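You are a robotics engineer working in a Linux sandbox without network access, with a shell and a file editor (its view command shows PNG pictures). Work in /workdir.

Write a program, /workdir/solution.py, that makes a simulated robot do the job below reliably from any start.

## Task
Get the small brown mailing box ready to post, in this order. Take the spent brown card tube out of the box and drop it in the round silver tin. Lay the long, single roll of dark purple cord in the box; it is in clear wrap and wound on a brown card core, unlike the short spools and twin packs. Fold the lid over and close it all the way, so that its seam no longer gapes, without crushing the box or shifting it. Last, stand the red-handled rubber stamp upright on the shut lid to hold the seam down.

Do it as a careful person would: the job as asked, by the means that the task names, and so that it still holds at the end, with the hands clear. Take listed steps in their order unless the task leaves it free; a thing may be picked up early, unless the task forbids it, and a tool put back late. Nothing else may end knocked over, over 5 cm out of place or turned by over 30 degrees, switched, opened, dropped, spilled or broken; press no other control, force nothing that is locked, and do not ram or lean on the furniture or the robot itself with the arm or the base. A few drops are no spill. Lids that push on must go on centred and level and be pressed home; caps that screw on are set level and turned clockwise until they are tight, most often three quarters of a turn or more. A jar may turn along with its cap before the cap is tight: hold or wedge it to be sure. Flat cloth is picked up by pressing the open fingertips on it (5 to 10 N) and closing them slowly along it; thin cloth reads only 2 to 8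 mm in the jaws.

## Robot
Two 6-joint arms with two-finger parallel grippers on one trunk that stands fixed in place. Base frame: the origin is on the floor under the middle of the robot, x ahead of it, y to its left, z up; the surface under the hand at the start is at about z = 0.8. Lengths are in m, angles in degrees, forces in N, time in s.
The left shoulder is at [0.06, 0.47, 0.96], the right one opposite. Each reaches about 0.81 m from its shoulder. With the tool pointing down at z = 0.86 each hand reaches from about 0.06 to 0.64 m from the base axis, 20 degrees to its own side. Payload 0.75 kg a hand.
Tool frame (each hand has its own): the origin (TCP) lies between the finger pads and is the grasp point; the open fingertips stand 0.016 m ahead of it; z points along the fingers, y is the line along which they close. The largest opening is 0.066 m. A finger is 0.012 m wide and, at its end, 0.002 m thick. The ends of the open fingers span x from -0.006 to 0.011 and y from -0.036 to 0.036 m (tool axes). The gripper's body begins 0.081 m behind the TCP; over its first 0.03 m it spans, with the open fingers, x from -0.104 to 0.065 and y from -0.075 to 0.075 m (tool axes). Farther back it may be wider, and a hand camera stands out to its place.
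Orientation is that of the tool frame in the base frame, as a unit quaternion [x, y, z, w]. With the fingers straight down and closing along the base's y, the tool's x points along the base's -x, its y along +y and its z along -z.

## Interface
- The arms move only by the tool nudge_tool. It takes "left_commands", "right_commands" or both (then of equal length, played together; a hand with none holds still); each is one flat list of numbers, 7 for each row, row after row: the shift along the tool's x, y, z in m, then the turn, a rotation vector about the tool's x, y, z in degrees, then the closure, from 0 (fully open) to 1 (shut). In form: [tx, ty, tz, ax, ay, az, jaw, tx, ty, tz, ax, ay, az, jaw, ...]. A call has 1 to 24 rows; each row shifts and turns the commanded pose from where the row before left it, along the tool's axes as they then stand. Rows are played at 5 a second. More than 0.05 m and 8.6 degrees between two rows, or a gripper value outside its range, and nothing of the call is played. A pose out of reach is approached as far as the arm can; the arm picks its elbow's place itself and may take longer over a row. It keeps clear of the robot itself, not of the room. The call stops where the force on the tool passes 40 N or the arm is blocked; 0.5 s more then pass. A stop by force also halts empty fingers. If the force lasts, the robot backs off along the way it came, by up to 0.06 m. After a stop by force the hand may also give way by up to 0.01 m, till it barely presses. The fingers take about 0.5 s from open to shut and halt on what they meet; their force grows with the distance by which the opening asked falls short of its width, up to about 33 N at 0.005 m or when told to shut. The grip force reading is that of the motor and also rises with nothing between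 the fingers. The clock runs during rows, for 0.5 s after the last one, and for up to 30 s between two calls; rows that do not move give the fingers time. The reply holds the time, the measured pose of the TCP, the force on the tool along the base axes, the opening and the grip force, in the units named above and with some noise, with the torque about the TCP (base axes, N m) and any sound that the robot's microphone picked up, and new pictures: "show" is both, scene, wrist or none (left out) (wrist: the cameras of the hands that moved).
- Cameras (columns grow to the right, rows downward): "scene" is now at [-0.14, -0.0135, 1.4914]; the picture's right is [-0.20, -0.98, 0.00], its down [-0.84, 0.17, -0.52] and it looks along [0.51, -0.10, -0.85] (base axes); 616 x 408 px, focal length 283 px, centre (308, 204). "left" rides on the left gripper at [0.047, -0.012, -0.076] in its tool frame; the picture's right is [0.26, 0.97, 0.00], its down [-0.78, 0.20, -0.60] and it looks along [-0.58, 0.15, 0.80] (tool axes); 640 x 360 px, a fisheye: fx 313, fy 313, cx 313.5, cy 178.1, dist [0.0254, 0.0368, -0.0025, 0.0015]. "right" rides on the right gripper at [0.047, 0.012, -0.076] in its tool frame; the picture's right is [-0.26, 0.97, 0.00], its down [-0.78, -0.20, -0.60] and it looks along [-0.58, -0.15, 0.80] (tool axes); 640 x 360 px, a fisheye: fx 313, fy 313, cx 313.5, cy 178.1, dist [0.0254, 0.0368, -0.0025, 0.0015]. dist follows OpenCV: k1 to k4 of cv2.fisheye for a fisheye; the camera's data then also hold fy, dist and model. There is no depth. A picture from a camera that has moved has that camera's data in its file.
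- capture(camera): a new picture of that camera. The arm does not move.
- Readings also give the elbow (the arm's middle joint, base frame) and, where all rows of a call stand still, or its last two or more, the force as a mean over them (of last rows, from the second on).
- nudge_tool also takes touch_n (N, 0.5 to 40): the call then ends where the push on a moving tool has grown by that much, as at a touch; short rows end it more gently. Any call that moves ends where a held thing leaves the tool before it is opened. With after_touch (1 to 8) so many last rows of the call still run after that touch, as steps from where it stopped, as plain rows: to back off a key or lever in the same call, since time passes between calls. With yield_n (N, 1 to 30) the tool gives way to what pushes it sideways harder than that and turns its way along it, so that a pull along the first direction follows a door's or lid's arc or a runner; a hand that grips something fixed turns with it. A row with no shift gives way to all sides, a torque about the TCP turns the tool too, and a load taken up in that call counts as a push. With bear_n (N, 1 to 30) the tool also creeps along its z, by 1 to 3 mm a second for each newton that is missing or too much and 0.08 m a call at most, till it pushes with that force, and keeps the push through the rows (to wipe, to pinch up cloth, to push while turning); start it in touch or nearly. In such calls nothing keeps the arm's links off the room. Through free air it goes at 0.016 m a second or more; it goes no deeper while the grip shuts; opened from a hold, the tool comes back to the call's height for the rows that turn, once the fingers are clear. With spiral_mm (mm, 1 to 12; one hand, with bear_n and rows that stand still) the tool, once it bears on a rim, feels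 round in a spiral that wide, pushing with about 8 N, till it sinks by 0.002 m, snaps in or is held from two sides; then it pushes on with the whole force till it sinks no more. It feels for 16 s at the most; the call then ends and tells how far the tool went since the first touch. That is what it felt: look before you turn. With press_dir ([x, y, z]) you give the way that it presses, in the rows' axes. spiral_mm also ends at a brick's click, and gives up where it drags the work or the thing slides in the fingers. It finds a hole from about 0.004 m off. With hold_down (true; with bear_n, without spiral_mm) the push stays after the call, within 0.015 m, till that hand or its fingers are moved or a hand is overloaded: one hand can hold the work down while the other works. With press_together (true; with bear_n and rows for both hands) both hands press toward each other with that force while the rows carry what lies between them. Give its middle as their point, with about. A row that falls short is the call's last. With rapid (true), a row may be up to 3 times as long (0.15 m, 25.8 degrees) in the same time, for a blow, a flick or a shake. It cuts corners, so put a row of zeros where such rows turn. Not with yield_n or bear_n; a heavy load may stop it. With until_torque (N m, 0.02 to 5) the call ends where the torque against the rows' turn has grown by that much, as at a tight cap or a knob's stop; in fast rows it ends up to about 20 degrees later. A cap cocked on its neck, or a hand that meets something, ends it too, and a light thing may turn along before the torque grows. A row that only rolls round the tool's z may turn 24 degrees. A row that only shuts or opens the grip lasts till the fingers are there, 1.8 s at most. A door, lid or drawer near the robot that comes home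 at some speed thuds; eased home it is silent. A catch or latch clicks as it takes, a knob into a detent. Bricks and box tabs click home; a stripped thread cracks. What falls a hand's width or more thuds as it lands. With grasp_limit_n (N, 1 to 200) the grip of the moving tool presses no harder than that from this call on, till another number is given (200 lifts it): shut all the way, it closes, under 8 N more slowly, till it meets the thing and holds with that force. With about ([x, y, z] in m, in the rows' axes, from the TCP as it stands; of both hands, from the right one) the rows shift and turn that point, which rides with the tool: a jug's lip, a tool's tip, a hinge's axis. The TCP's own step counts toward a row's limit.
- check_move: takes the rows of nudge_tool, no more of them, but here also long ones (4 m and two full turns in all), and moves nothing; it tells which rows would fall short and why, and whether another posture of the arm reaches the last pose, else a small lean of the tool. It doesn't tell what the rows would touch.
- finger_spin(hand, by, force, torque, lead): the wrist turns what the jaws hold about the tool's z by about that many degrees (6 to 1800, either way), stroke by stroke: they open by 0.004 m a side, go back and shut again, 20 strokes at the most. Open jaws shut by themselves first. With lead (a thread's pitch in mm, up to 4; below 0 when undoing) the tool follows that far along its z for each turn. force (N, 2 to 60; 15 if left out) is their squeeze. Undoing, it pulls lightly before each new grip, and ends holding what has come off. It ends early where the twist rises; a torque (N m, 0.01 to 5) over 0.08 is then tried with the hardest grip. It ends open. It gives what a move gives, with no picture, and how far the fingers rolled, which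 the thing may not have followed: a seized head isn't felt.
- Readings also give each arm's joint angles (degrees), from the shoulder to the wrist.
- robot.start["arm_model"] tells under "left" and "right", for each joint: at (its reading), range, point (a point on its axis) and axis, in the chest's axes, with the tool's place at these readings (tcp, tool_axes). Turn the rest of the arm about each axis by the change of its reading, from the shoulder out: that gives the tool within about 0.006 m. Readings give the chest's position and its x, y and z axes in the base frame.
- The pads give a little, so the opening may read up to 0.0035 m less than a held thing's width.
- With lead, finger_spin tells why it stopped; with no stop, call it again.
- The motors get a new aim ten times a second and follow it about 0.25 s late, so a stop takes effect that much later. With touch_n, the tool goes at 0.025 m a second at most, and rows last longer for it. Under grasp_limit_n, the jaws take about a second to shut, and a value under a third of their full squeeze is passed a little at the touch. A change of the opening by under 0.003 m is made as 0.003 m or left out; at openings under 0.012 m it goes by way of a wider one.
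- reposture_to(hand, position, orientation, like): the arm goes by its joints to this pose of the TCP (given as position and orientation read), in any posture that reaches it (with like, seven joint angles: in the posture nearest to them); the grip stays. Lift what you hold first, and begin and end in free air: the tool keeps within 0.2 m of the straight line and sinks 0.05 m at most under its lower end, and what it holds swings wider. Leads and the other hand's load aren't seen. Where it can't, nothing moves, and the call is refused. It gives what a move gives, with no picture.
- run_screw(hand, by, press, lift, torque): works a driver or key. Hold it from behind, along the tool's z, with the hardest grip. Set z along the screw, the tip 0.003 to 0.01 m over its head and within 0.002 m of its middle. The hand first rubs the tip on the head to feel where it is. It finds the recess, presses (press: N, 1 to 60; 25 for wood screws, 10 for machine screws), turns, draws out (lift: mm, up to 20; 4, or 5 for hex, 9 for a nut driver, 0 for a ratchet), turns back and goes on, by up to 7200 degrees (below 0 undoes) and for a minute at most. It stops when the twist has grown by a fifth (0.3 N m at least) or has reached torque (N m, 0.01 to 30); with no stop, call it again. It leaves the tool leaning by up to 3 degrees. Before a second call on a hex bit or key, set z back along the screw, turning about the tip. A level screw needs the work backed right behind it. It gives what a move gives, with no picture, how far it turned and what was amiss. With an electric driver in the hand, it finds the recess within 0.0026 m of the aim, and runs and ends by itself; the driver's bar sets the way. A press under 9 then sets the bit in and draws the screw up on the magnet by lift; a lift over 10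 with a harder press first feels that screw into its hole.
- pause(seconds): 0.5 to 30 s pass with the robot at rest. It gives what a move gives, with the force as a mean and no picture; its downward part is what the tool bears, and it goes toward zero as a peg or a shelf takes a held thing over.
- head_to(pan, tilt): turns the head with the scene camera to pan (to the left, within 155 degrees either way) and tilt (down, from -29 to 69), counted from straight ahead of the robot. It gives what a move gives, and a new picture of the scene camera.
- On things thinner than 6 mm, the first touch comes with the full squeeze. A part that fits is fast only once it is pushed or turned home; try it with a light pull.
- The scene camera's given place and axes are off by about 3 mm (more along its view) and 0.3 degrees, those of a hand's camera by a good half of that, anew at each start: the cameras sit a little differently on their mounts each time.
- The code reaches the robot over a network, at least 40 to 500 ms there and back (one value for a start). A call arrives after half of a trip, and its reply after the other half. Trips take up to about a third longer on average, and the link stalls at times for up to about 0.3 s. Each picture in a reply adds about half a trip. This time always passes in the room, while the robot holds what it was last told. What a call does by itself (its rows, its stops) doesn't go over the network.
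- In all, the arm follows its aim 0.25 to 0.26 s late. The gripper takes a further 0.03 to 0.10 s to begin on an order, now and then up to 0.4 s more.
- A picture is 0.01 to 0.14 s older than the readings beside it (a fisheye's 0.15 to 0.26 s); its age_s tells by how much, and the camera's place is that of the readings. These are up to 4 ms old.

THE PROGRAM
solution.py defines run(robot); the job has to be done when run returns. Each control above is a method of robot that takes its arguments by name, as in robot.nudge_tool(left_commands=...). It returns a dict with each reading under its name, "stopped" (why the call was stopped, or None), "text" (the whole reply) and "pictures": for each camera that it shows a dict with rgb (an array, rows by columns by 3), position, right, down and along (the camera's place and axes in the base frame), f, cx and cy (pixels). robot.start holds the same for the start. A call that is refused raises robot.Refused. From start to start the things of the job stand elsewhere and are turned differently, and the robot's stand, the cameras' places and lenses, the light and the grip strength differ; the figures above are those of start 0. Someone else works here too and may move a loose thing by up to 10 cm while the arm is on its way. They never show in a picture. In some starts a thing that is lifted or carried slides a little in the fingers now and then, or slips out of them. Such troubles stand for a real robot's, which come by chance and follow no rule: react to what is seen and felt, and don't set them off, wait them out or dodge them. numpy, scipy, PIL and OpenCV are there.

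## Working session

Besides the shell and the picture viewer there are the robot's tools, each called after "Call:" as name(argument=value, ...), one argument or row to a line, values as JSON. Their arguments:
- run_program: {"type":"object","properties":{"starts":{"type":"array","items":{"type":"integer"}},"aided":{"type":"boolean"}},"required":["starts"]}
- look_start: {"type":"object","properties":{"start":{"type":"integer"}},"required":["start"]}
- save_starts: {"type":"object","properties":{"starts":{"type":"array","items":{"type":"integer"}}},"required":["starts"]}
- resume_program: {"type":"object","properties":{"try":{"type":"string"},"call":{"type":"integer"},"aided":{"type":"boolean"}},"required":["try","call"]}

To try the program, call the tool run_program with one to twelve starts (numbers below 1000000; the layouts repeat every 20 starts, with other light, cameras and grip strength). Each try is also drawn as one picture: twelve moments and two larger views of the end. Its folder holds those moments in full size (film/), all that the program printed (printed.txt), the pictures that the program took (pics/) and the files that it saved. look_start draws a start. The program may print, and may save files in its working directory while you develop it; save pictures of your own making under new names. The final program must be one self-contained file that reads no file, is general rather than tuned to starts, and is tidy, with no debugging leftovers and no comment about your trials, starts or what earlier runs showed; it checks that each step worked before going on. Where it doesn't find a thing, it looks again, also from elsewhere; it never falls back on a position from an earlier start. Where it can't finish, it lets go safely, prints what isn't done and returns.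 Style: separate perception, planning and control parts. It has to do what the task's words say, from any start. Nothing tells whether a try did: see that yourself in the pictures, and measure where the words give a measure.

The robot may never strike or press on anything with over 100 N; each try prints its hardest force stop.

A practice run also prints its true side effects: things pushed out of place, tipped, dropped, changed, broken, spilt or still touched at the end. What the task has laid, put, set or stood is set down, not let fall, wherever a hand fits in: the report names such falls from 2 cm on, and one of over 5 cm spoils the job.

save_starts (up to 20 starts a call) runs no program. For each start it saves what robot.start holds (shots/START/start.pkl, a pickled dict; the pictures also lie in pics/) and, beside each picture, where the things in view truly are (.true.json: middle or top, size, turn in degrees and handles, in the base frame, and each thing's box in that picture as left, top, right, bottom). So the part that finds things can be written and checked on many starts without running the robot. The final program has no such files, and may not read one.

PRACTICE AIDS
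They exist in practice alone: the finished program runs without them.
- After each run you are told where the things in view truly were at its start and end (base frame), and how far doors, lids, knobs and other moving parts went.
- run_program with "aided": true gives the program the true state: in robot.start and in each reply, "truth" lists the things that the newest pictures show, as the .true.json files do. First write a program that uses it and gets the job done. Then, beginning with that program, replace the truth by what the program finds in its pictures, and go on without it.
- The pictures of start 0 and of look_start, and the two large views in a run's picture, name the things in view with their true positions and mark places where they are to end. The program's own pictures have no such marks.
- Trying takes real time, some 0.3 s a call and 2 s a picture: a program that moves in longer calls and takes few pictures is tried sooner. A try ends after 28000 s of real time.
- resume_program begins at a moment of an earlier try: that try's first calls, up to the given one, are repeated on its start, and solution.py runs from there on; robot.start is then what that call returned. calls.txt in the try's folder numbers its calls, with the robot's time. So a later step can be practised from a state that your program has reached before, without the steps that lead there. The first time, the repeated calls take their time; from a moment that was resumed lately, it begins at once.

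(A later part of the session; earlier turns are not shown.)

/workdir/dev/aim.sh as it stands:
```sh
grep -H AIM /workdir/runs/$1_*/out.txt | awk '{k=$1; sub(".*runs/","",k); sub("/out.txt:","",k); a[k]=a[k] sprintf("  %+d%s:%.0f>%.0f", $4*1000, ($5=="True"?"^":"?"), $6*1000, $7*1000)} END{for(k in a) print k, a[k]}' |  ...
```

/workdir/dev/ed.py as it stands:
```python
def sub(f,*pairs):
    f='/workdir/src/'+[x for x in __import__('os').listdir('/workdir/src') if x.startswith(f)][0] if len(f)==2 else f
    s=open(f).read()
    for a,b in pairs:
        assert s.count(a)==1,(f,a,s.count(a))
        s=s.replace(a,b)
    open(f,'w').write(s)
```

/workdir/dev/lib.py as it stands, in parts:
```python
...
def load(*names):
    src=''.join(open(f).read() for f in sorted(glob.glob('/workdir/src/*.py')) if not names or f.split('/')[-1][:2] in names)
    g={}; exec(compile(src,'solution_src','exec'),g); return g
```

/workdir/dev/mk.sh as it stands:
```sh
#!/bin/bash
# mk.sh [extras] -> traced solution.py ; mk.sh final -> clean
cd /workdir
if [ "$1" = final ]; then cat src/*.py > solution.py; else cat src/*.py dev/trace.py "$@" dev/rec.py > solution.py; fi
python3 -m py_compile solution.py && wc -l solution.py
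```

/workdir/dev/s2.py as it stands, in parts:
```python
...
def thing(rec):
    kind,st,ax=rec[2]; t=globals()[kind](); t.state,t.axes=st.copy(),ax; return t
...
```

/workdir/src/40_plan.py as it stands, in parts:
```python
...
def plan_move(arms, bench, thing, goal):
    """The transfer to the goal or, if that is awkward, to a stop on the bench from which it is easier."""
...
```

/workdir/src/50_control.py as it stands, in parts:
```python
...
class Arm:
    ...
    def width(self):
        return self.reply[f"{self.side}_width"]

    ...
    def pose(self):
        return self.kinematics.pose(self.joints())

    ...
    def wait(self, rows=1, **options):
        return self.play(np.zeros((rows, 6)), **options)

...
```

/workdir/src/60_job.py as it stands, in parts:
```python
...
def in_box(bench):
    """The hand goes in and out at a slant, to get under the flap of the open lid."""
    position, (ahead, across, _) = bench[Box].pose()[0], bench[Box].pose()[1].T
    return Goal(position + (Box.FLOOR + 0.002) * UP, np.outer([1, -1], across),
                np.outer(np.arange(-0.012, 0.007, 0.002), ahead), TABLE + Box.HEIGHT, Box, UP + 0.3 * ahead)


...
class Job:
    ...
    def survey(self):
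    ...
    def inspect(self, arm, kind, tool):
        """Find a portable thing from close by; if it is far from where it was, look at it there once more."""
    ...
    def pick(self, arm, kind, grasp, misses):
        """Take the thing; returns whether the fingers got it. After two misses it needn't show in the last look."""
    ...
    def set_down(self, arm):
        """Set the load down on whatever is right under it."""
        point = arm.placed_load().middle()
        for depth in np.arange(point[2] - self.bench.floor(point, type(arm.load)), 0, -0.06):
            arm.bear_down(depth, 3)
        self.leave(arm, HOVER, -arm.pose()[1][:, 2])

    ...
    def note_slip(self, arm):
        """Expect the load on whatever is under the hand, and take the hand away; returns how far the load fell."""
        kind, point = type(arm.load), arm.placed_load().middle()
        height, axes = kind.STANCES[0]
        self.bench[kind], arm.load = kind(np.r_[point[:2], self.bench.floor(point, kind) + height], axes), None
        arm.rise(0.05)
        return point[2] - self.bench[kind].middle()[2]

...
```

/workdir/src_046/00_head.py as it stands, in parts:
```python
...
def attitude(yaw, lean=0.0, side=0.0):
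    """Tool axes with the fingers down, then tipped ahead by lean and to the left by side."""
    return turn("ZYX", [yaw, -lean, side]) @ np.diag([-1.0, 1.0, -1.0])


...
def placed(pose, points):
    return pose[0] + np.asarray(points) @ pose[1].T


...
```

View /workdir/dev/m.png

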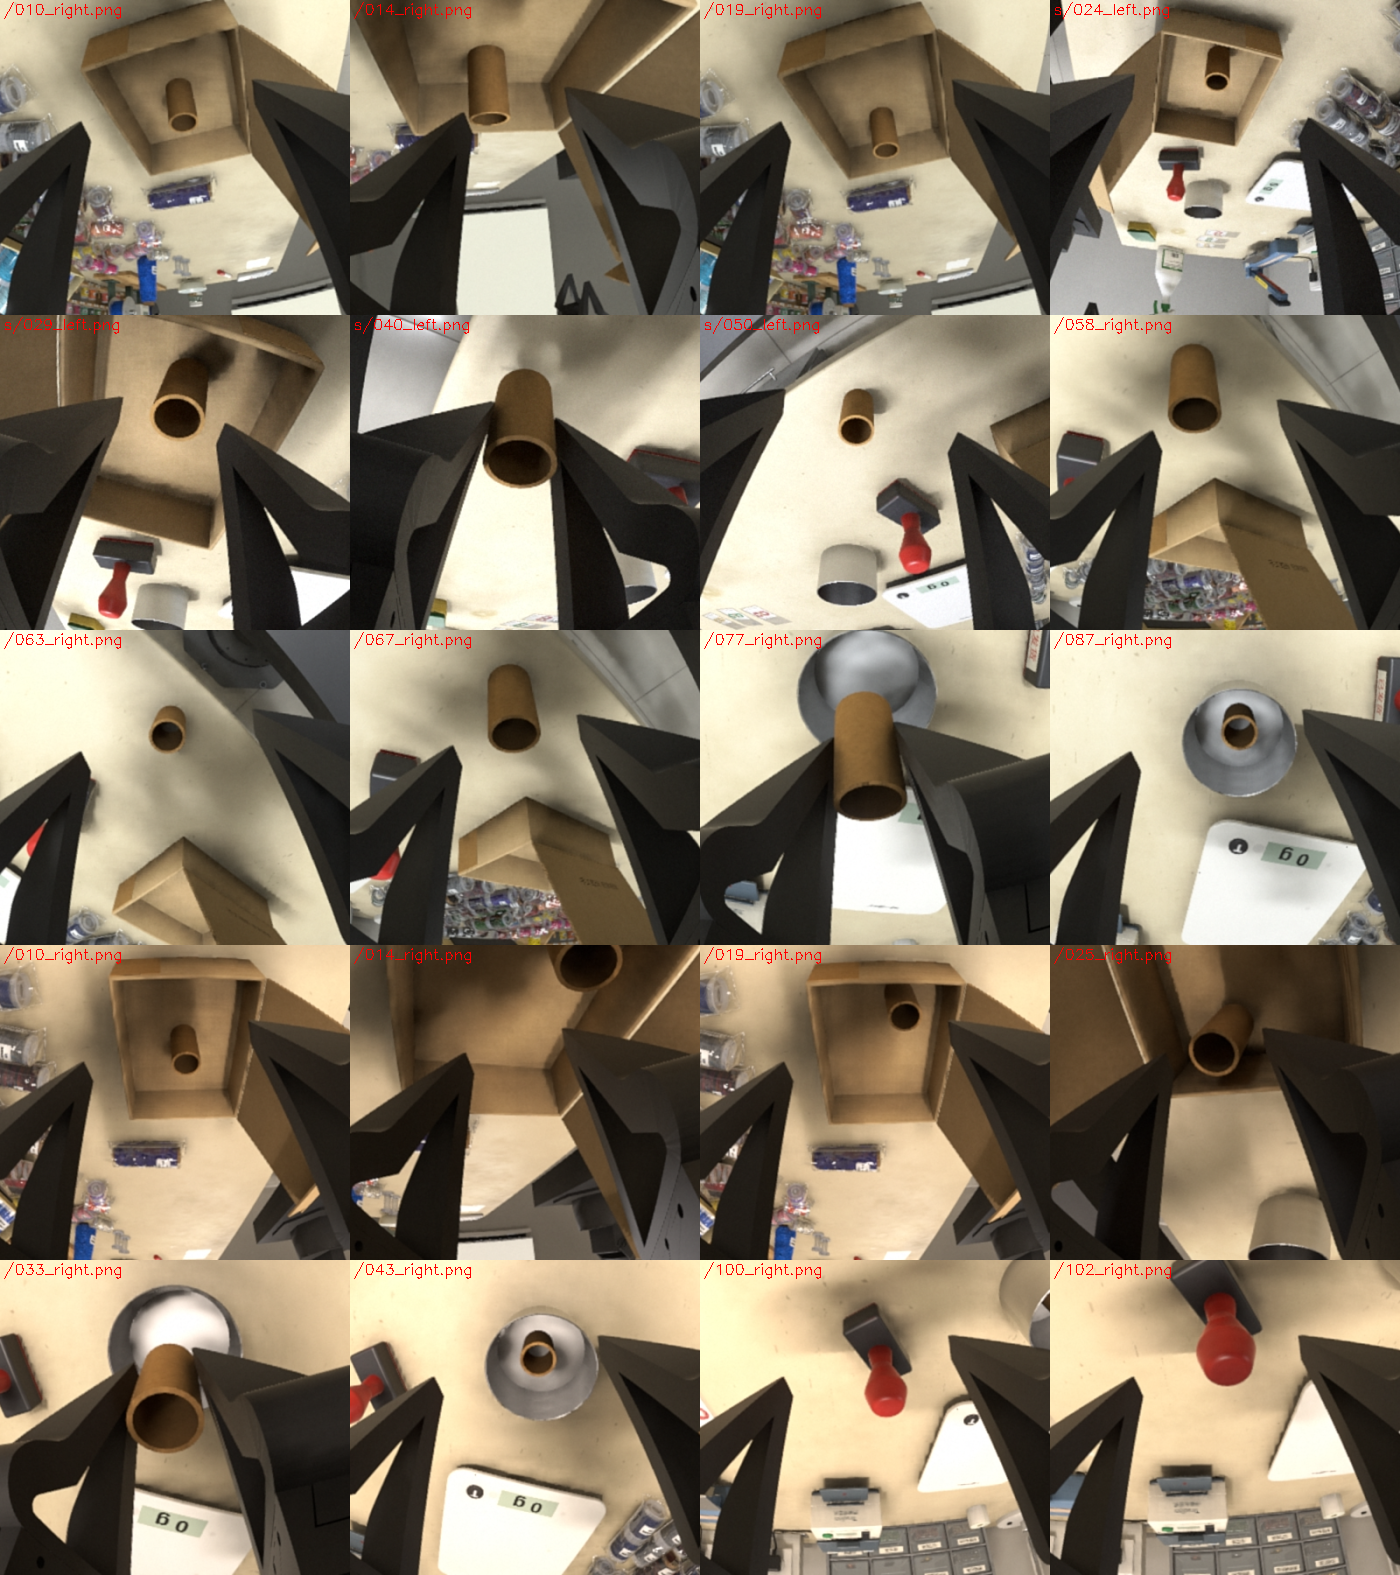

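```bash
cd /workdir; cp -r src src_055; cat > solution.py <<'E'
def run(robot):
    s = robot.start
    print({k: s[k] for k in s if k in ('stopped', 'clock', 'left_position', 'left_force', 'left_width')})
E
cat dev/ed.py
```

```text
def sub(f,*pairs):
    f='/workdir/src/'+[x for x in __import__('os').listdir('/workdir/src') if x.startswith(f)][0] if len(f)==2 else f
    s=open(f).read()
    for a,b in pairs:
        assert s.count(a)==1,(f,a,s.count(a))
        s=s.replace(a,b)
    open(f,'w').write(s)
```

Call:
resume_program(
  try="055_start275",
  call=150,
)

```text
start 275: the program ran to its end; ended at 370 s after 0 calls; force stops 1, the hardest at 40 N; side effects: none; picture: runs/062_start275/film.png
truly, at the start (base frame, m): spent card core middle [0.39, 0.05, 0.825], turned -90.0 degrees; scrap tin top [0.296, -0.128, 0.804], turned -77.0 degrees; wrapped purple cone middle [0.444, 0.226, 0.815], turned -90.0 degrees; mailing box lid middle [0.318, 0.05, 0.901], turned to 110.0 degrees (shut 0.0, open 115.0); rubber stamp middle [0.394, -0.27, 0.839], turned 16.0 degrees; mailing box top top [0.314, 0.05, 0.905], turned 90.0 degrees; scrap tin middle [0.296, -0.128, 0.825], turned -77.0 degrees; kraft mailing box middle [0.39, 0.05, 0.821], turned 90.0 degrees; jade blue cord spool middle [0.603, 0.109, 0.922], turned -90.0 degrees; whale-fall blue cord spool middle [0.603, 0.139, 0.922], turned -90.0 degrees; prussian blue cord spool middle [0.603, 0.168, 0.922], turned -90.0 degrees; bench scale tare button middle [0.544, -0.205, 0.819], slid to -0.0 (shut 0.0, open 0.002); iceland blue cord spool middle [0.603, 0.198, 0.922], turned -90.0 degrees; kraft sample tray middle [0.62, 0.13, 0.944], turned -90.0 degrees; moonlight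 blue cord spool middle [0.632, 0.138, 0.956], turned -90.0 degrees; wrapped striped spool middle [0.557, 0.082, 0.813], turned -106.0 degrees
truly, at the end (base frame, m): spent card core middle [0.288, -0.134, 0.825], turned -145.0 degrees; scrap tin top [0.296, -0.128, 0.804], turned -77.0 degrees; wrapped purple cone middle [0.363, 0.254, 0.814], turned -82.0 degrees; mailing box top [0.39, 0.05, 0.804], turned 90.0 degrees; mailing box lid middle [0.318, 0.05, 0.901], turned to 110.1 degrees (shut 0.0, open 115.0); rubber stamp middle [0.394, -0.27, 0.839], turned 16.0 degrees; mailing box top top [0.314, 0.05, 0.905], turned 90.0 degrees; kraft mailing box middle [0.39, 0.05, 0.821], turned 90.0 degrees; wrapped lilac spool middle [0.527, 0.341, 0.814], turned 174.0 degrees; wrapped dusky rose spool middle [0.549, 0.208, 0.815], turned -17.0 degrees; wrapped coral spool middle [0.538, 0.386, 0.814], turned 72.0 degrees; clear pack of orange cord middle [0.587, 0.314, 0.815], turned -90.0 degrees; wrapped plum spool middle [0.596, 0.196, 0.815], turned -111.0 degrees; wrapped striped spool middle [0.557, 0.082, 0.813], turned -106.0 degrees; purple twin pack middle [0.603, 0.151, 0.814], turned -110.0 degrees; sponge middle [0.32, -0.55, 0.816]
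truly, parts that move: mailing box lid turns from 0 (shut) to 115 (open) degrees: 110 at the start, 110 to 110.1 on the way, 110.1 at the end; bench scale tare button slides from 0 (shut) to 2 (open) mm: -0 at the start, -0 to -0 on the way, -0 at the end
{'stopped': None, 'clock': 369.9, 'left_position': [0.3502, 0.2506, 0.8308], 'left_force': [-6.1, 5.1, 4.5], 'left_width': 0.0657}
```

Call:
resume_program(
  try="055_start275",
  call=148,
)

```text
start 275: the program ran to its end; ended at 368 s after 0 calls; force stops 1, the hardest at 40 N; side effects: none; picture: runs/063_start275/film.png
truly, at the start (base frame, m): spent card core middle [0.39, 0.05, 0.825], turned -90.0 degrees; scrap tin top [0.296, -0.128, 0.804], turned -77.0 degrees; wrapped purple cone middle [0.444, 0.226, 0.815], turned -90.0 degrees; mailing box lid middle [0.318, 0.05, 0.901], turned to 110.0 degrees (shut 0.0, open 115.0); rubber stamp middle [0.394, -0.27, 0.839], turned 16.0 degrees; mailing box top top [0.314, 0.05, 0.905], turned 90.0 degrees; scrap tin middle [0.296, -0.128, 0.825], turned -77.0 degrees; kraft mailing box middle [0.39, 0.05, 0.821], turned 90.0 degrees; jade blue cord spool middle [0.603, 0.109, 0.922], turned -90.0 degrees; whale-fall blue cord spool middle [0.603, 0.139, 0.922], turned -90.0 degrees; prussian blue cord spool middle [0.603, 0.168, 0.922], turned -90.0 degrees; bench scale tare button middle [0.544, -0.205, 0.819], slid to -0.0 (shut 0.0, open 0.002); iceland blue cord spool middle [0.603, 0.198, 0.922], turned -90.0 degrees; kraft sample tray middle [0.62, 0.13, 0.944], turned -90.0 degrees; moonlight blue cord spool middle [0.632, 0.138, 0.956], turned -90.0 degrees; wrapped striped spool middle [0.557, 0.082, 0.813],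 turned -106.0 degrees
truly, at the end (base frame, m): spent card core middle [0.288, -0.134, 0.825], turned -145.0 degrees; scrap tin top [0.296, -0.128, 0.804], turned -77.0 degrees; wrapped purple cone middle [0.363, 0.254, 0.814], turned -82.0 degrees; mailing box top [0.39, 0.05, 0.804], turned 90.0 degrees; mailing box lid middle [0.318, 0.05, 0.901], turned to 110.1 degrees (shut 0.0, open 115.0); rubber stamp middle [0.394, -0.27, 0.839], turned 16.0 degrees; mailing box top top [0.314, 0.05, 0.905], turned 90.0 degrees; kraft mailing box middle [0.39, 0.05, 0.821], turned 90.0 degrees; wrapped lilac spool middle [0.527, 0.341, 0.814], turned 174.0 degrees; wrapped dusky rose spool middle [0.549, 0.208, 0.815], turned -17.0 degrees; wrapped coral spool middle [0.538, 0.386, 0.814], turned 72.0 degrees; clear pack of orange cord middle [0.587, 0.314, 0.815], turned -90.0 degrees; wrapped plum spool middle [0.596, 0.196, 0.815], turned -111.0 degrees; wrapped striped spool middle [0.557, 0.082, 0.813], turned -106.0 degrees; sponge middle [0.32, -0.55, 0.816]; iceland blue cord spool middle [0.603, 0.198, 0.922], turned -90.0 degrees
truly, parts that move: mailing box lid turns from 0 (shut) to 115 (open) degrees: 110 at the start, 110 to 110.1 on the way, 110.1 at the end; bench scale tare button slides from 0 (shut) to 2 (open) mm: -0 at the start, -0 to -0 on the way, -0 at the end
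{'stopped': None, 'clock': 368.0, 'left_position': [0.3462, 0.2537, 0.8446], 'left_force': [1.7, -2.3, -6.8], 'left_width': 0.0657}
```

Call:
resume_program(
  try="055_start275",
  call=133,
)

```text
start 275: the program ran to its end; ended at 336 s after 0 calls; force stops 1, the hardest at 40 N; side effects: none; picture: runs/064_start275/film.png
truly, at the start (base frame, m): spent card core middle [0.39, 0.05, 0.825], turned -90.0 degrees; scrap tin top [0.296, -0.128, 0.804], turned -77.0 degrees; wrapped purple cone middle [0.444, 0.226, 0.815], turned -90.0 degrees; mailing box lid middle [0.318, 0.05, 0.901], turned to 110.0 degrees (shut 0.0, open 115.0); rubber stamp middle [0.394, -0.27, 0.839], turned 16.0 degrees; mailing box top top [0.314, 0.05, 0.905], turned 90.0 degrees; scrap tin middle [0.296, -0.128, 0.825], turned -77.0 degrees; kraft mailing box middle [0.39, 0.05, 0.821], turned 90.0 degrees; jade blue cord spool middle [0.603, 0.109, 0.922], turned -90.0 degrees; whale-fall blue cord spool middle [0.603, 0.139, 0.922], turned -90.0 degrees; prussian blue cord spool middle [0.603, 0.168, 0.922], turned -90.0 degrees; bench scale tare button middle [0.544, -0.205, 0.819], slid to -0.0 (shut 0.0, open 0.002); iceland blue cord spool middle [0.603, 0.198, 0.922], turned -90.0 degrees; kraft sample tray middle [0.62, 0.13, 0.944], turned -90.0 degrees; moonlight blue cord spool middle [0.632, 0.138, 0.956], turned -90.0 degrees; wrapped striped spool middle [0.557, 0.082, 0.813], turned -106.0 degrees
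truly, at the end (base frame, m): spent card core middle [0.288, -0.134, 0.825], turned -145.0 degrees; scrap tin top [0.296, -0.128, 0.804], turned -77.0 degrees; wrapped purple cone middle [0.365, 0.247, 0.817], turned -82.0 degrees; mailing box top [0.39, 0.05, 0.804], turned 90.0 degrees; mailing box lid middle [0.318, 0.05, 0.901], turned to 110.1 degrees (shut 0.0, open 115.0); rubber stamp middle [0.394, -0.27, 0.839], turned 16.0 degrees; mailing box top top [0.314, 0.05, 0.905], turned 90.0 degrees; kraft mailing box middle [0.39, 0.05, 0.821], turned 90.0 degrees; wrapped lilac spool middle [0.527, 0.341, 0.814], turned 174.0 degrees; wrapped dusky rose spool middle [0.549, 0.208, 0.815], turned -17.0 degrees; wrapped coral spool middle [0.538, 0.386, 0.814], turned 72.0 degrees; clear pack of orange cord middle [0.587, 0.314, 0.815], turned -90.0 degrees; wrapped plum spool middle [0.596, 0.196, 0.815], turned -111.0 degrees; wrapped striped spool middle [0.557, 0.082, 0.813], turned -106.0 degrees; purple twin pack middle [0.603, 0.151, 0.814], turned -110.0 degrees; sponge middle [0.32, -0.55, 0.816]
truly, parts that move: mailing box lid turns from 0 (shut) to 115 (open) degrees: 110 at the start, 110 to 110.1 on the way, 110.1 at the end; bench scale tare button slides from 0 (shut) to 2 (open) mm: -0 at the start, -0 to -0 on the way, -0 at the end
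{'stopped': 'stopped in row 1 (left hand): the force on the tool passed its limit at 40 N (the readings are from after the stop); the commanded pose is now the measured one', 'clock': 335.6, 'left_position': [0.351, 0.2512, 0.8166], 'left_force': [0.0, 0.5, 0.1], 'left_width': 0.0445}
```

```bash
cd /workdir/dev; python3 - <<'E'
from ed import sub
sub('10',
('''    def balls(self):
        return placed(self.pose(), self.SPINE)
''','''    def insecurity(self, tools):
        """What it costs that it may turn in fingers that come to it with each of these axes."""
        return 0.0

    def balls(self):
        return placed(self.pose(), self.SPINE)
'''),
('''        return self.flat * self.FIN / 6      # one finger is to meet the fin first, and to raise it off the bench
''','''        return self.flat * self.FIN / 4
'''),
('''        return self.flat * self.FIN / 2

''','''        return self.flat * self.FIN / 2

    def insecurity(self, tools):
        """The fin droops, and slides off its finger unless the fingers close along its slope."""
        return self.flat * 24 * abs(tools[:, :, 2] @ self.pose()[1][:, 1] + np.sin(np.radians(self.DROOP)))

'''),
('''    ON_EDGE = 0.034 ''','''    DROOP = 8.0           # of the fin, when the roll lies flat
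    ON_EDGE = 0.034 '''))
sub('40',
('''    costs = (oddness + (250 * abs(along) + 550 * abs(beside) + 250 * short).ravel()
''','''    costs = (oddness + thing.insecurity(tools) + (250 * abs(along) + 550 * abs(beside) + 250 * short).ravel()
'''))
E
cd ..; awk 'length>120' src/*.py; cat > dev/exp12.py <<'E'


# practice only: take the roll several times as planned, and note how it sits in the fingers
def _exp():
    def do(self):
        self.survey()
        arm = self.arms[0]; tool = attitude(0, 18)
        for _ in range(6):
            for misses in range(3):
                self.inspect(arm, Roll, tool)
                roll = self.bench[Roll]
                plan = plan_move(self.arms, self.bench, roll, in_box(self.bench))
                if not plan.arm: return
                tilt = -np.degrees(np.arcsin(plan.grasp[1][:, 2] @ roll.pose()[1][:, 1]))
                try:
                    if self.pick(plan.arm, Roll, plan.grasp, misses):
                        plan.arm.wait(3)
                        print(' %3d AIM %.4f %s %.4f %.4f' % (len(REC.log) - 1, round(tilt) / 1000, plan.arm.load.flat, plan.arm.taken_at, plan.arm.width()))
                        self.set_down(plan.arm); break
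                except Slipped: self.note_slip(plan.arm)
    Job.do = do
_exp()
E
bash dev/mk.sh dev/exp12.py
```

```text
1869 solution.py
```

Call:
run_program(
  starts=[275,232,216,198,205,194],
)

```text
start 275: the program ran to its end; ended at 221 s after 103 calls; force stops 0; side effects: none; picture: runs/065_start275/film.png
truly, at the start (base frame, m): spent card core middle [0.39, 0.05, 0.825], turned -90.0 degrees; scrap tin top [0.296, -0.128, 0.804], turned -77.0 degrees; wrapped purple cone middle [0.444, 0.226, 0.815], turned -90.0 degrees; mailing box lid middle [0.318, 0.05, 0.901], turned to 110.0 degrees (shut 0.0, open 115.0); rubber stamp middle [0.394, -0.27, 0.839], turned 16.0 degrees; mailing box top top [0.314, 0.05, 0.905], turned 90.0 degrees; scrap tin middle [0.296, -0.128, 0.825], turned -77.0 degrees; kraft mailing box middle [0.39, 0.05, 0.821], turned 90.0 degrees; jade blue cord spool middle [0.603, 0.109, 0.922], turned -90.0 degrees; whale-fall blue cord spool middle [0.603, 0.139, 0.922], turned -90.0 degrees; prussian blue cord spool middle [0.603, 0.168, 0.922], turned -90.0 degrees; bench scale tare button middle [0.544, -0.205, 0.819], slid to -0.0 (shut 0.0, open 0.002); iceland blue cord spool middle [0.603, 0.198, 0.922], turned -90.0 degrees; kraft sample tray middle [0.62, 0.13, 0.944], turned -90.0 degrees; moonlight blue cord spool middle [0.632, 0.138, 0.956], turned -90.0 degrees; wrapped striped spool middle [0.557, 0.082, 0.813], turned -106.0 degrees
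truly, at the end (base frame, m): spent card core middle [0.39, 0.05, 0.825], turned -90.0 degrees; scrap tin top [0.296, -0.128, 0.804], turned -77.0 degrees; wrapped purple cone middle [0.466, 0.192, 0.814], turned -86.0 degrees; mailing box top [0.39, 0.05, 0.804], turned 90.0 degrees; mailing box lid middle [0.318, 0.05, 0.901], turned to 110.0 degrees (shut 0.0, open 115.0); rubber stamp middle [0.394, -0.27, 0.839], turned 16.0 degrees; mailing box top top [0.314, 0.05, 0.905], turned 90.0 degrees; sponge middle [0.32, -0.55, 0.816]; spray bottle trigger middle [0.388, -0.757, 1.025], turned to -0.0 degrees (shut 0.0, open 20.0); wrapped coral spool middle [0.538, 0.386, 0.814], turned 72.0 degrees; wrapped lilac spool middle [0.527, 0.341, 0.814], turned 174.0 degrees; spray bottle middle [0.42, -0.775, 0.935], turned -30.0 degrees; red cord sample sachet middle [0.55, -0.515, 0.801], turned -86.0 degrees; scrap tin middle [0.296, -0.128, 0.825], turned -77.0 degrees; wrapped ivory spool middle [0.554, 0.493, 0.814], turned 46.0 degrees; empty bobbin middle [0.535, 0.595, 0.822], turned 110.0 degrees
truly, parts that move: mailing box lid turns from 0 (shut) to 115 (open) degrees: 110 at the start, 110 to 110 on the way, 110 at the end; bench scale tare button slides from 0 (shut) to 2 (open) mm: -0 at the start, -0 to -0 on the way, -0 at the end; spray bottle trigger turns from 0 (shut) to 20 (open) degrees: -0 at the start, -0 to -0 on the way, -0 at the end
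Not done: drop the card tube in the tin; lay the roll of cord in the box; close the lid; stand the stamp on the lid.

start 232: the program ran to its end; ended at 233 s after 100 calls; force stops 0; side effects: none; picture: runs/065_start232/film.png
truly, at the start (base frame, m): spent card core middle [0.39, 0.0, 0.825], turned -90.0 degrees; scrap tin top [0.463, -0.249, 0.804], turned 11.0 degrees; wrapped purple cone middle [0.444, 0.176, 0.815], turned -90.0 degrees; mailing box top [0.39, 0.0, 0.804], turned 90.0 degrees; mailing box lid middle [0.318, 0.0, 0.901], turned to 110.0 degrees (shut 0.0, open 115.0); rubber stamp middle [0.344, -0.172, 0.839], turned 25.0 degrees; mailing box top top [0.314, 0.0, 0.905], turned 90.0 degrees; scrap tin middle [0.463, -0.249, 0.825], turned 11.0 degrees; bench scale tare button middle [0.544, -0.255, 0.819], slid to -0.0 (shut 0.0, open 0.002); kraft mailing box middle [0.39, 0.0, 0.821], turned 90.0 degrees; bench scale middle [0.63, -0.2, 0.809], turned -90.0 degrees; navy twin pack middle [0.562, -0.06, 0.814], turned -93.0 degrees; whale-fall blue cord spool middle [0.603, 0.089, 0.922], turned -90.0 degrees; prussian blue cord spool middle [0.603, 0.118, 0.922], turned -90.0 degrees; jade blue cord spool middle [0.603, 0.059, 0.922], turned -90.0 degrees; iceland blue cord spool middle [0.603, 0.148, 0.922], turned -90.0 degrees
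truly, at the end (base frame, m): spent card core middle [0.39, 0.0, 0.825], turned -90.0 degrees; wrapped purple cone middle [0.474, 0.13, 0.817], turned -94.0 degrees; mailing box top [0.39, 0.0, 0.804], turned 90.0 degrees; mailing box lid middle [0.318, 0.0, 0.901], turned to 110.0 degrees (shut 0.0, open 115.0); rubber stamp middle [0.344, -0.172, 0.839], turned 25.0 degrees; mailing box top top [0.314, 0.0, 0.905], turned 90.0 degrees; sponge middle [0.32, -0.6, 0.816]; scrap tin middle [0.463, -0.249, 0.825], turned 11.0 degrees; empty bobbin middle [0.535, 0.545, 0.822], turned 110.0 degrees; wrapped ivory spool middle [0.554, 0.444, 0.814], turned 46.0 degrees; wrapped coral spool middle [0.538, 0.336, 0.814], turned 72.0 degrees; wrapped lilac spool middle [0.527, 0.292, 0.814], turned 174.0 degrees; red cord sample sachet middle [0.55, -0.565, 0.801], turned -86.0 degrees; blue cord cone middle [0.605, 0.5, 0.862], turned -90.0 degrees; blossom twin pack middle [0.585, 0.389, 0.814], turned -52.0 degrees; bench scale tare button middle [0.544, -0.255, 0.819], slid to -0.0 (shut 0.0, open 0.002)
truly, parts that move: mailing box lid turns from 0 (shut) to 115 (open) degrees: 110 at the start, 110 to 110 on the way, 110 at the end; bench scale tare button slides from 0 (shut) to 2 (open) mm: -0 at the start, -0 to -0 on the way, -0 at the end
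Not done: drop the card tube in the tin; lay the roll of cord in the box; close the lid; stand the stamp on the lid.

start 216: the program ran to its end; ended at 275 s after 116 calls; force stops 0; side effects: none; picture: runs/065_start216/film.png
truly, at the start (base frame, m): spent card core middle [0.39, 0.0, 0.825], turned -90.0 degrees; scrap tin top [0.408, -0.288, 0.804], turned 116.0 degrees; wrapped purple cone middle [0.444, 0.176, 0.815], turned -90.0 degrees; mailing box top [0.39, 0.0, 0.804], turned 90.0 degrees; mailing box lid middle [0.318, 0.0, 0.901], turned to 110.0 degrees (shut 0.0, open 115.0); rubber stamp middle [0.329, -0.186, 0.839], turned -121.0 degrees; mailing box top top [0.314, 0.0, 0.905], turned 90.0 degrees; kraft mailing box middle [0.39, 0.0, 0.821], turned 90.0 degrees; scrap tin middle [0.408, -0.288, 0.825], turned 116.0 degrees; bench scale tare button middle [0.544, -0.255, 0.819], slid to -0.0 (shut 0.0, open 0.002); jade blue cord spool middle [0.603, 0.059, 0.922], turned -90.0 degrees; whale-fall blue cord spool middle [0.603, 0.089, 0.922], turned -90.0 degrees; prussian blue cord spool middle [0.603, 0.118, 0.922], turned -90.0 degrees; iceland blue cord spool middle [0.603, 0.148, 0.922], turned -90.0 degrees; kraft sample tray middle [0.62, 0.08, 0.944], turned -90.0 degrees; moonlight blue cord spool middle [0.632, 0.088, 0.956], turned -90.0 degrees
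truly, at the end (base frame, m): spent card core middle [0.39, 0.0, 0.825], turned -90.0 degrees; wrapped purple cone middle [0.46, 0.146, 0.814], turned -80.0 degrees; mailing box lid middle [0.318, 0.0, 0.901], turned to 110.0 degrees (shut 0.0, open 115.0); rubber stamp middle [0.329, -0.186, 0.839], turned -121.0 degrees; mailing box top top [0.314, 0.0, 0.905], turned 90.0 degrees; sponge middle [0.32, -0.6, 0.816]; scrap tin middle [0.408, -0.288, 0.825], turned 116.0 degrees; empty bobbin middle [0.535, 0.545, 0.822], turned 110.0 degrees; empty bobbin middle [0.525, 0.59, 0.822], turned 70.0 degrees; wrapped ivory spool middle [0.554, 0.444, 0.814], turned 46.0 degrees; wrapped coral spool middle [0.538, 0.336, 0.814], turned 72.0 degrees; wrapped lilac spool middle [0.527, 0.292, 0.814], turned 174.0 degrees; red cord sample sachet middle [0.55, -0.565, 0.801], turned -86.0 degrees; blue cord cone middle [0.605, 0.5, 0.862], turned -90.0 degrees; blossom twin pack middle [0.585, 0.389, 0.814], turned -52.0 degrees; green cord sample sachet middle [0.54, -0.645, 0.801], turned -96.0 degrees
truly, parts that move: mailing box lid turns from 0 (shut) to 115 (open) degrees: 110 at the start, 110 to 110 on the way, 110 at the end; bench scale tare button slides from 0 (shut) to 2 (open) mm: -0 at the start, -0 to -0 on the way, -0 at the end; spray bottle trigger turns from 0 (shut) to 20 (open) degrees: -0 at the start, -0 to -0 on the way, -0 at the end
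! 109 stopped in row 4 (left hand): the held thing left the tool; the commanded pose is now the measured one []
Not done: drop the card tube in the tin; lay the roll of cord in the box; close the lid; stand the stamp on the lid.

start 198: the program ran to its end; ended at 267 s after 113 calls; force stops 0; side effects: none; picture: runs/065_start198/film.png
truly, at the start (base frame, m): spent card core middle [0.39, 0.05, 0.825], turned -90.0 degrees; scrap tin top [0.421, -0.076, 0.804], turned 13.0 degrees; wrapped purple cone middle [0.444, 0.226, 0.815], turned -90.0 degrees; mailing box top [0.39, 0.05, 0.804], turned 90.0 degrees; mailing box lid middle [0.318, 0.05, 0.901], turned to 110.0 degrees (shut 0.0, open 115.0); rubber stamp middle [0.38, -0.212, 0.839], turned 82.0 degrees; mailing box top top [0.314, 0.05, 0.905], turned 90.0 degrees; scrap tin middle [0.421, -0.076, 0.825], turned 13.0 degrees; kraft mailing box middle [0.39, 0.05, 0.821], turned 90.0 degrees; prussian blue cord spool middle [0.603, 0.168, 0.922], turned -90.0 degrees; whale-fall blue cord spool middle [0.603, 0.139, 0.922], turned -90.0 degrees; iceland blue cord spool middle [0.603, 0.198, 0.922], turned -90.0 degrees; jade blue cord spool middle [0.603, 0.109, 0.922], turned -90.0 degrees; wave blue cord spool middle [0.632, 0.168, 0.956], turned -90.0 degrees; moonlight blue cord spool middle [0.632, 0.138, 0.956], turned -90.0 degrees; sea blue cord spool middle [0.632, 0.197, 0.956], turned -90.0 degrees
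truly, at the end (base frame, m): spent card core middle [0.39, 0.05, 0.825], turned -90.0 degrees; scrap tin top [0.421, -0.076, 0.804], turned 13.0 degrees; wrapped purple cone middle [0.473, 0.156, 0.814], turned -93.0 degrees; mailing box top [0.39, 0.05, 0.804], turned 90.0 degrees; mailing box lid middle [0.318, 0.05, 0.901], turned to 110.0 degrees (shut 0.0, open 115.0); rubber stamp middle [0.38, -0.212, 0.839], turned 82.0 degrees; mailing box top top [0.314, 0.05, 0.905], turned 90.0 degrees; sponge middle [0.32, -0.55, 0.816]; spray bottle trigger middle [0.388, -0.757, 1.025], turned to -0.0 degrees (shut 0.0, open 20.0); wrapped coral spool middle [0.538, 0.386, 0.814], turned 72.0 degrees; wrapped lilac spool middle [0.527, 0.341, 0.814], turned 174.0 degrees; wrapped ivory spool middle [0.554, 0.493, 0.814], turned 46.0 degrees; empty bobbin middle [0.535, 0.595, 0.822], turned 110.0 degrees; spray bottle middle [0.42, -0.775, 0.935], turned -30.0 degrees; red cord sample sachet middle [0.55, -0.515, 0.801], turned -86.0 degrees; green cord sample sachet middle [0.54, -0.595, 0.801], turned -96.0 degrees
truly, parts that move: mailing box lid turns from 0 (shut) to 115 (open) degrees: 110 at the start, 110 to 110 on the way, 110 at the end; bench scale tare button slides from 0 (shut) to 2 (open) mm: -0 at the start, -0 to -0 on the way, -0 at the end; spray bottle trigger turns from 0 (shut) to 20 (open) degrees: -0 at the start, -0 to -0 on the way, -0 at the end
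! 94 stopped in row 4 (left hand): the held thing left the tool; the commanded pose is now the measured one []
Not done: drop the card tube in the tin; lay the roll of cord in the box; close the lid; stand the stamp on the lid.

start 205: the program ran to its end; ended at 219 s after 97 calls; force stops 0; side effects: none; picture: runs/065_start205/film.png
truly, at the start (base frame, m): spent card core middle [0.39, 0.1, 0.825], turned -90.0 degrees; scrap tin top [0.412, -0.088, 0.804], turned -139.0 degrees; wrapped purple cone middle [0.444, 0.276, 0.815], turned -90.0 degrees; mailing box top [0.39, 0.1, 0.804], turned 90.0 degrees; mailing box lid middle [0.318, 0.1, 0.901], turned to 110.0 degrees (shut 0.0, open 115.0); rubber stamp middle [0.3, -0.183, 0.839], turned 72.0 degrees; mailing box top top [0.314, 0.1, 0.905], turned 90.0 degrees; kraft mailing box middle [0.39, 0.1, 0.821], turned 90.0 degrees; scrap tin middle [0.412, -0.088, 0.825], turned -139.0 degrees; whale-fall blue cord spool middle [0.603, 0.189, 0.922], turned -90.0 degrees; jade blue cord spool middle [0.603, 0.159, 0.922], turned -90.0 degrees; prussian blue cord spool middle [0.603, 0.218, 0.922], turned -90.0 degrees; iceland blue cord spool middle [0.603, 0.248, 0.922], turned -90.0 degrees; moonlight blue cord spool middle [0.632, 0.188, 0.956], turned -90.0 degrees; kraft sample tray middle [0.62, 0.18, 0.944], turned -90.0 degrees; wave blue cord spool middle [0.632, 0.218, 0.956], turned -90.0 degrees
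truly, at the end (base frame, m): spent card core middle [0.39, 0.1, 0.825], turned -90.0 degrees; wrapped purple cone middle [0.445, 0.257, 0.814], turned -86.0 degrees; mailing box top [0.39, 0.1, 0.804], turned 90.0 degrees; mailing box lid middle [0.318, 0.1, 0.901], turned to 110.0 degrees (shut 0.0, open 115.0); rubber stamp middle [0.3, -0.183, 0.839], turned 72.0 degrees; mailing box top top [0.314, 0.1, 0.905], turned 90.0 degrees; sponge middle [0.32, -0.5, 0.816]; spray bottle trigger middle [0.388, -0.707, 1.025], turned to -0.0 degrees (shut 0.0, open 20.0); spray bottle middle [0.42, -0.725, 0.935], turned -30.0 degrees; wrapped lilac spool middle [0.527, 0.392, 0.814], turned 174.0 degrees; wrapped coral spool middle [0.538, 0.436, 0.814], turned 72.0 degrees; red cord sample sachet middle [0.55, -0.465, 0.801], turned -86.0 degrees; green cord sample sachet middle [0.54, -0.545, 0.801], turned -96.0 degrees; wrapped ivory spool middle [0.554, 0.544, 0.814], turned 46.0 degrees; blossom twin pack middle [0.585, 0.489, 0.814], turned -52.0 degrees; yellow cord sample sachet middle [0.55, -0.625, 0.801], turned -81.0 degrees
truly, parts that move: mailing box lid turns from 0 (shut) to 115 (open) degrees: 110 at the start, 110 to 110 on the way, 110 at the end; bench scale tare button slides from 0 (shut) to 2 (open) mm: -0 at the start, -0 to -0 on the way, -0 at the end; spray bottle trigger turns from 0 (shut) to 20 (open) degrees: -0 at the start, -0 to -0 on the way, -0 at the end
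Not done: drop the card tube in the tin; lay the roll of cord in the box; close the lid; stand the stamp on the lid.

start 194: the program ran to its end; ended at 241 s after 105 calls; force stops 0; side effects: none; picture: runs/065_start194/film.png
truly, at the start (base frame, m): spent card core middle [0.39, 0.0, 0.825], turned -90.0 degrees; scrap tin top [0.395, -0.237, 0.804], turned 3.0 degrees; wrapped purple cone middle [0.444, 0.176, 0.815], turned -90.0 degrees; mailing box top [0.39, 0.0, 0.804], turned 90.0 degrees; mailing box lid middle [0.318, 0.0, 0.901], turned to 110.0 degrees (shut 0.0, open 115.0); rubber stamp middle [0.451, -0.36, 0.839], turned 31.0 degrees; mailing box top top [0.314, 0.0, 0.905], turned 90.0 degrees; scrap tin middle [0.395, -0.237, 0.825], turned 3.0 degrees; kraft mailing box middle [0.39, 0.0, 0.821], turned 90.0 degrees; bench scale tare button middle [0.544, -0.255, 0.819], slid to -0.0 (shut 0.0, open 0.002); whale-fall blue cord spool middle [0.603, 0.089, 0.922], turned -90.0 degrees; prussian blue cord spool middle [0.603, 0.118, 0.922], turned -90.0 degrees; jade blue cord spool middle [0.603, 0.059, 0.922], turned -90.0 degrees; iceland blue cord spool middle [0.603, 0.148, 0.922], turned -90.0 degrees; navy twin pack middle [0.562, -0.06, 0.814], turned -93.0 degrees; kraft sample tray middle [0.62, 0.08, 0.944], turned -90.0 degrees
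truly, at the end (base frame, m): spent card core middle [0.39, 0.0, 0.825], turned -90.0 degrees; wrapped purple cone middle [0.465, 0.12, 0.819], turned 91.0 degrees; mailing box top [0.39, 0.0, 0.804], turned 90.0 degrees; mailing box lid middle [0.318, 0.0, 0.901], turned to 110.0 degrees (shut 0.0, open 115.0); rubber stamp middle [0.451, -0.36, 0.839], turned 31.0 degrees; mailing box top top [0.314, 0.0, 0.905], turned 90.0 degrees; sponge middle [0.32, -0.6, 0.816]; scrap tin middle [0.395, -0.237, 0.825], turned 3.0 degrees; empty bobbin middle [0.535, 0.545, 0.822], turned 110.0 degrees; empty bobbin middle [0.525, 0.59, 0.822], turned 70.0 degrees; wrapped ivory spool middle [0.554, 0.444, 0.814], turned 46.0 degrees; wrapped coral spool middle [0.538, 0.336, 0.814], turned 72.0 degrees; wrapped lilac spool middle [0.527, 0.292, 0.814], turned 174.0 degrees; red cord sample sachet middle [0.55, -0.565, 0.801], turned -86.0 degrees; blue cord cone middle [0.605, 0.5, 0.862], turned -90.0 degrees; blossom twin pack middle [0.585, 0.389, 0.814], turned -52.0 degrees
truly, parts that move: mailing box lid turns from 0 (shut) to 115 (open) degrees: 110 at the start, 110 to 110 on the way, 110 at the end; bench scale tare button slides from 0 (shut) to 2 (open) mm: -0 at the start, -0 to -0 on the way, -0 at the end
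Not done: drop the card tube in the tin; lay the roll of cord in the box; close the lid; stand the stamp on the lid.
```

```bash
cd /workdir; bash dev/aim.sh 065; for r in 216 198; do grep -h -B8 "^! " runs/065_start$r/out.txt | grep -E "grip|^!|plan_|feel" | cut -c1-150; done; grep -h plan_move runs/065_start194/out.txt runs/065_start232/out.txt | cut -c1-150
```

```text
065_start194   +8^:46>46  +8^:30>29  +0?:30>30  +0?:29>29  +0?:29>30  +0?:30>30
065_start198   +8^:44>44  +8^:44>44  +8^:44>44  +8^:44>44  +8^:44>44  +8^:44>44
065_start205   +8^:45>45  +8^:45>45  +8^:42>32  +8^:41>41  +8^:45>45  +8^:44>44
065_start216   +0^:44>44  +0^:42>41  +0^:44>44  +0^:45>45  +0^:38>31  +0^:39>28
065_start232   +8^:45>45  +8^:46>46  +8^:42>42  +8^:44>44  +8^:43>43  +8^:45>45
065_start275   +8^:45>45  +8^:45>45  +8^:45>45  +8^:43>43  +8^:43>43  +8^:43>43
 107 feel_floor left 0.800 => True at [0.4474 0.1444 0.8186] w0.065 F[-12.  10.   7.] s[0. 0. 0. 0. 0. 0.] 0s
 108 grip left 0 28.000 => None at [0.4484 0.1426 0.8183] w0.039 F[ 1. -2.  8.] s[0. 0. 0. 0. 0. 0.] 0s
! 109 stopped in row 4 (left hand): the held thing left the tool; the commanded pose is now the measured one []
  92 feel_floor left 0.800 => True at [0.4598 0.1705 0.8216] w0.053 F[-7.  4.  8.] s[0. 0. 0. 0. 0. 0.] 0s
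  93 grip left 0 28.000 => None at [0.4609 0.1706 0.8216] w0.043 F[-13.   9.   3.] s[0. 0. 0. 0. 0. 0.] 0s
! 94 stopped in row 4 (left hand): the held thing left the tool; the commanded pose is now the measured one []
   9 plan_move  => T(12.9 left ([0.426 0.176 0.824] <0,10,-8>) -> ([0.384 0.013 0.829] <-88,10,-8>) Box) 2s
  25 plan_move  => T(12.9 left ([0.433 0.165 0.824] <1,10,-8>) -> ([0.384 0.013 0.829] <-88,10,-8>) Box) 2s
  41 plan_move  => T(11.2 left ([0.442 0.159 0.82 ] <5,18,0>) -> ([0.384 0.002 0.828] <-87,18,-8>) Box) 2s
  57 plan_move  => T(11.2 left ([0.44  0.153 0.82 ] <3,18,0>) -> ([0.384 0.002 0.828] <-87,18,-8>) Box) 2s
  72 plan_move  => T(11.1 left ([0.444 0.145 0.82 ] <2,18,0>) -> ([0.384 0.002 0.828] <-87,18,-8>) Box) 2s
  88 plan_move  => T(11.0 left ([0.445 0.133 0.82 ] <-1,18,0>) -> ([0.384 0.002 0.828] <-87,18,-8>) Box) 2s
  92 plan_move  => T(11.3 left ([0.446 0.133 0.82 ] <2,18,0>) -> ([0.384 0.002 0.828] <-87,18,-8>) Box) 2s
   9 plan_move  => T(12.8 left ([0.43  0.184 0.824] <-1,10,-8>) -> ([0.383 0.018 0.83 ] <-88,10,-8>) Box) 2s
  24 plan_move  => T(12.8 left ([0.436 0.174 0.824] <-1,10,-8>) -> ([0.383 0.018 0.83 ] <-88,10,-8>) Box) 2s
  39 plan_move  => T(12.7 left ([0.442 0.165 0.824] <-2,10,-8>) -> ([0.383 0.018 0.83 ] <-88,10,-8>) Box) 2s
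  54 plan_move  => T(12.7 left ([0.449 0.171 0.824] <-5,10,-8>) -> ([0.383 0.018 0.83 ] <-88,10,-8>) Box) 2s
  71 plan_move  => T(12.7 left ([0.453 0.159 0.824] <-3,10,-8>) -> ([0.383 0.018 0.83 ] <-88,10,-8>) Box) 2s
  86 plan_move  => T(12.7 left ([0.457 0.151 0.824] <-4,10,-8>) -> ([0.383 0.018 0.83 ] <-88,10,-8>) Box) 2s
```

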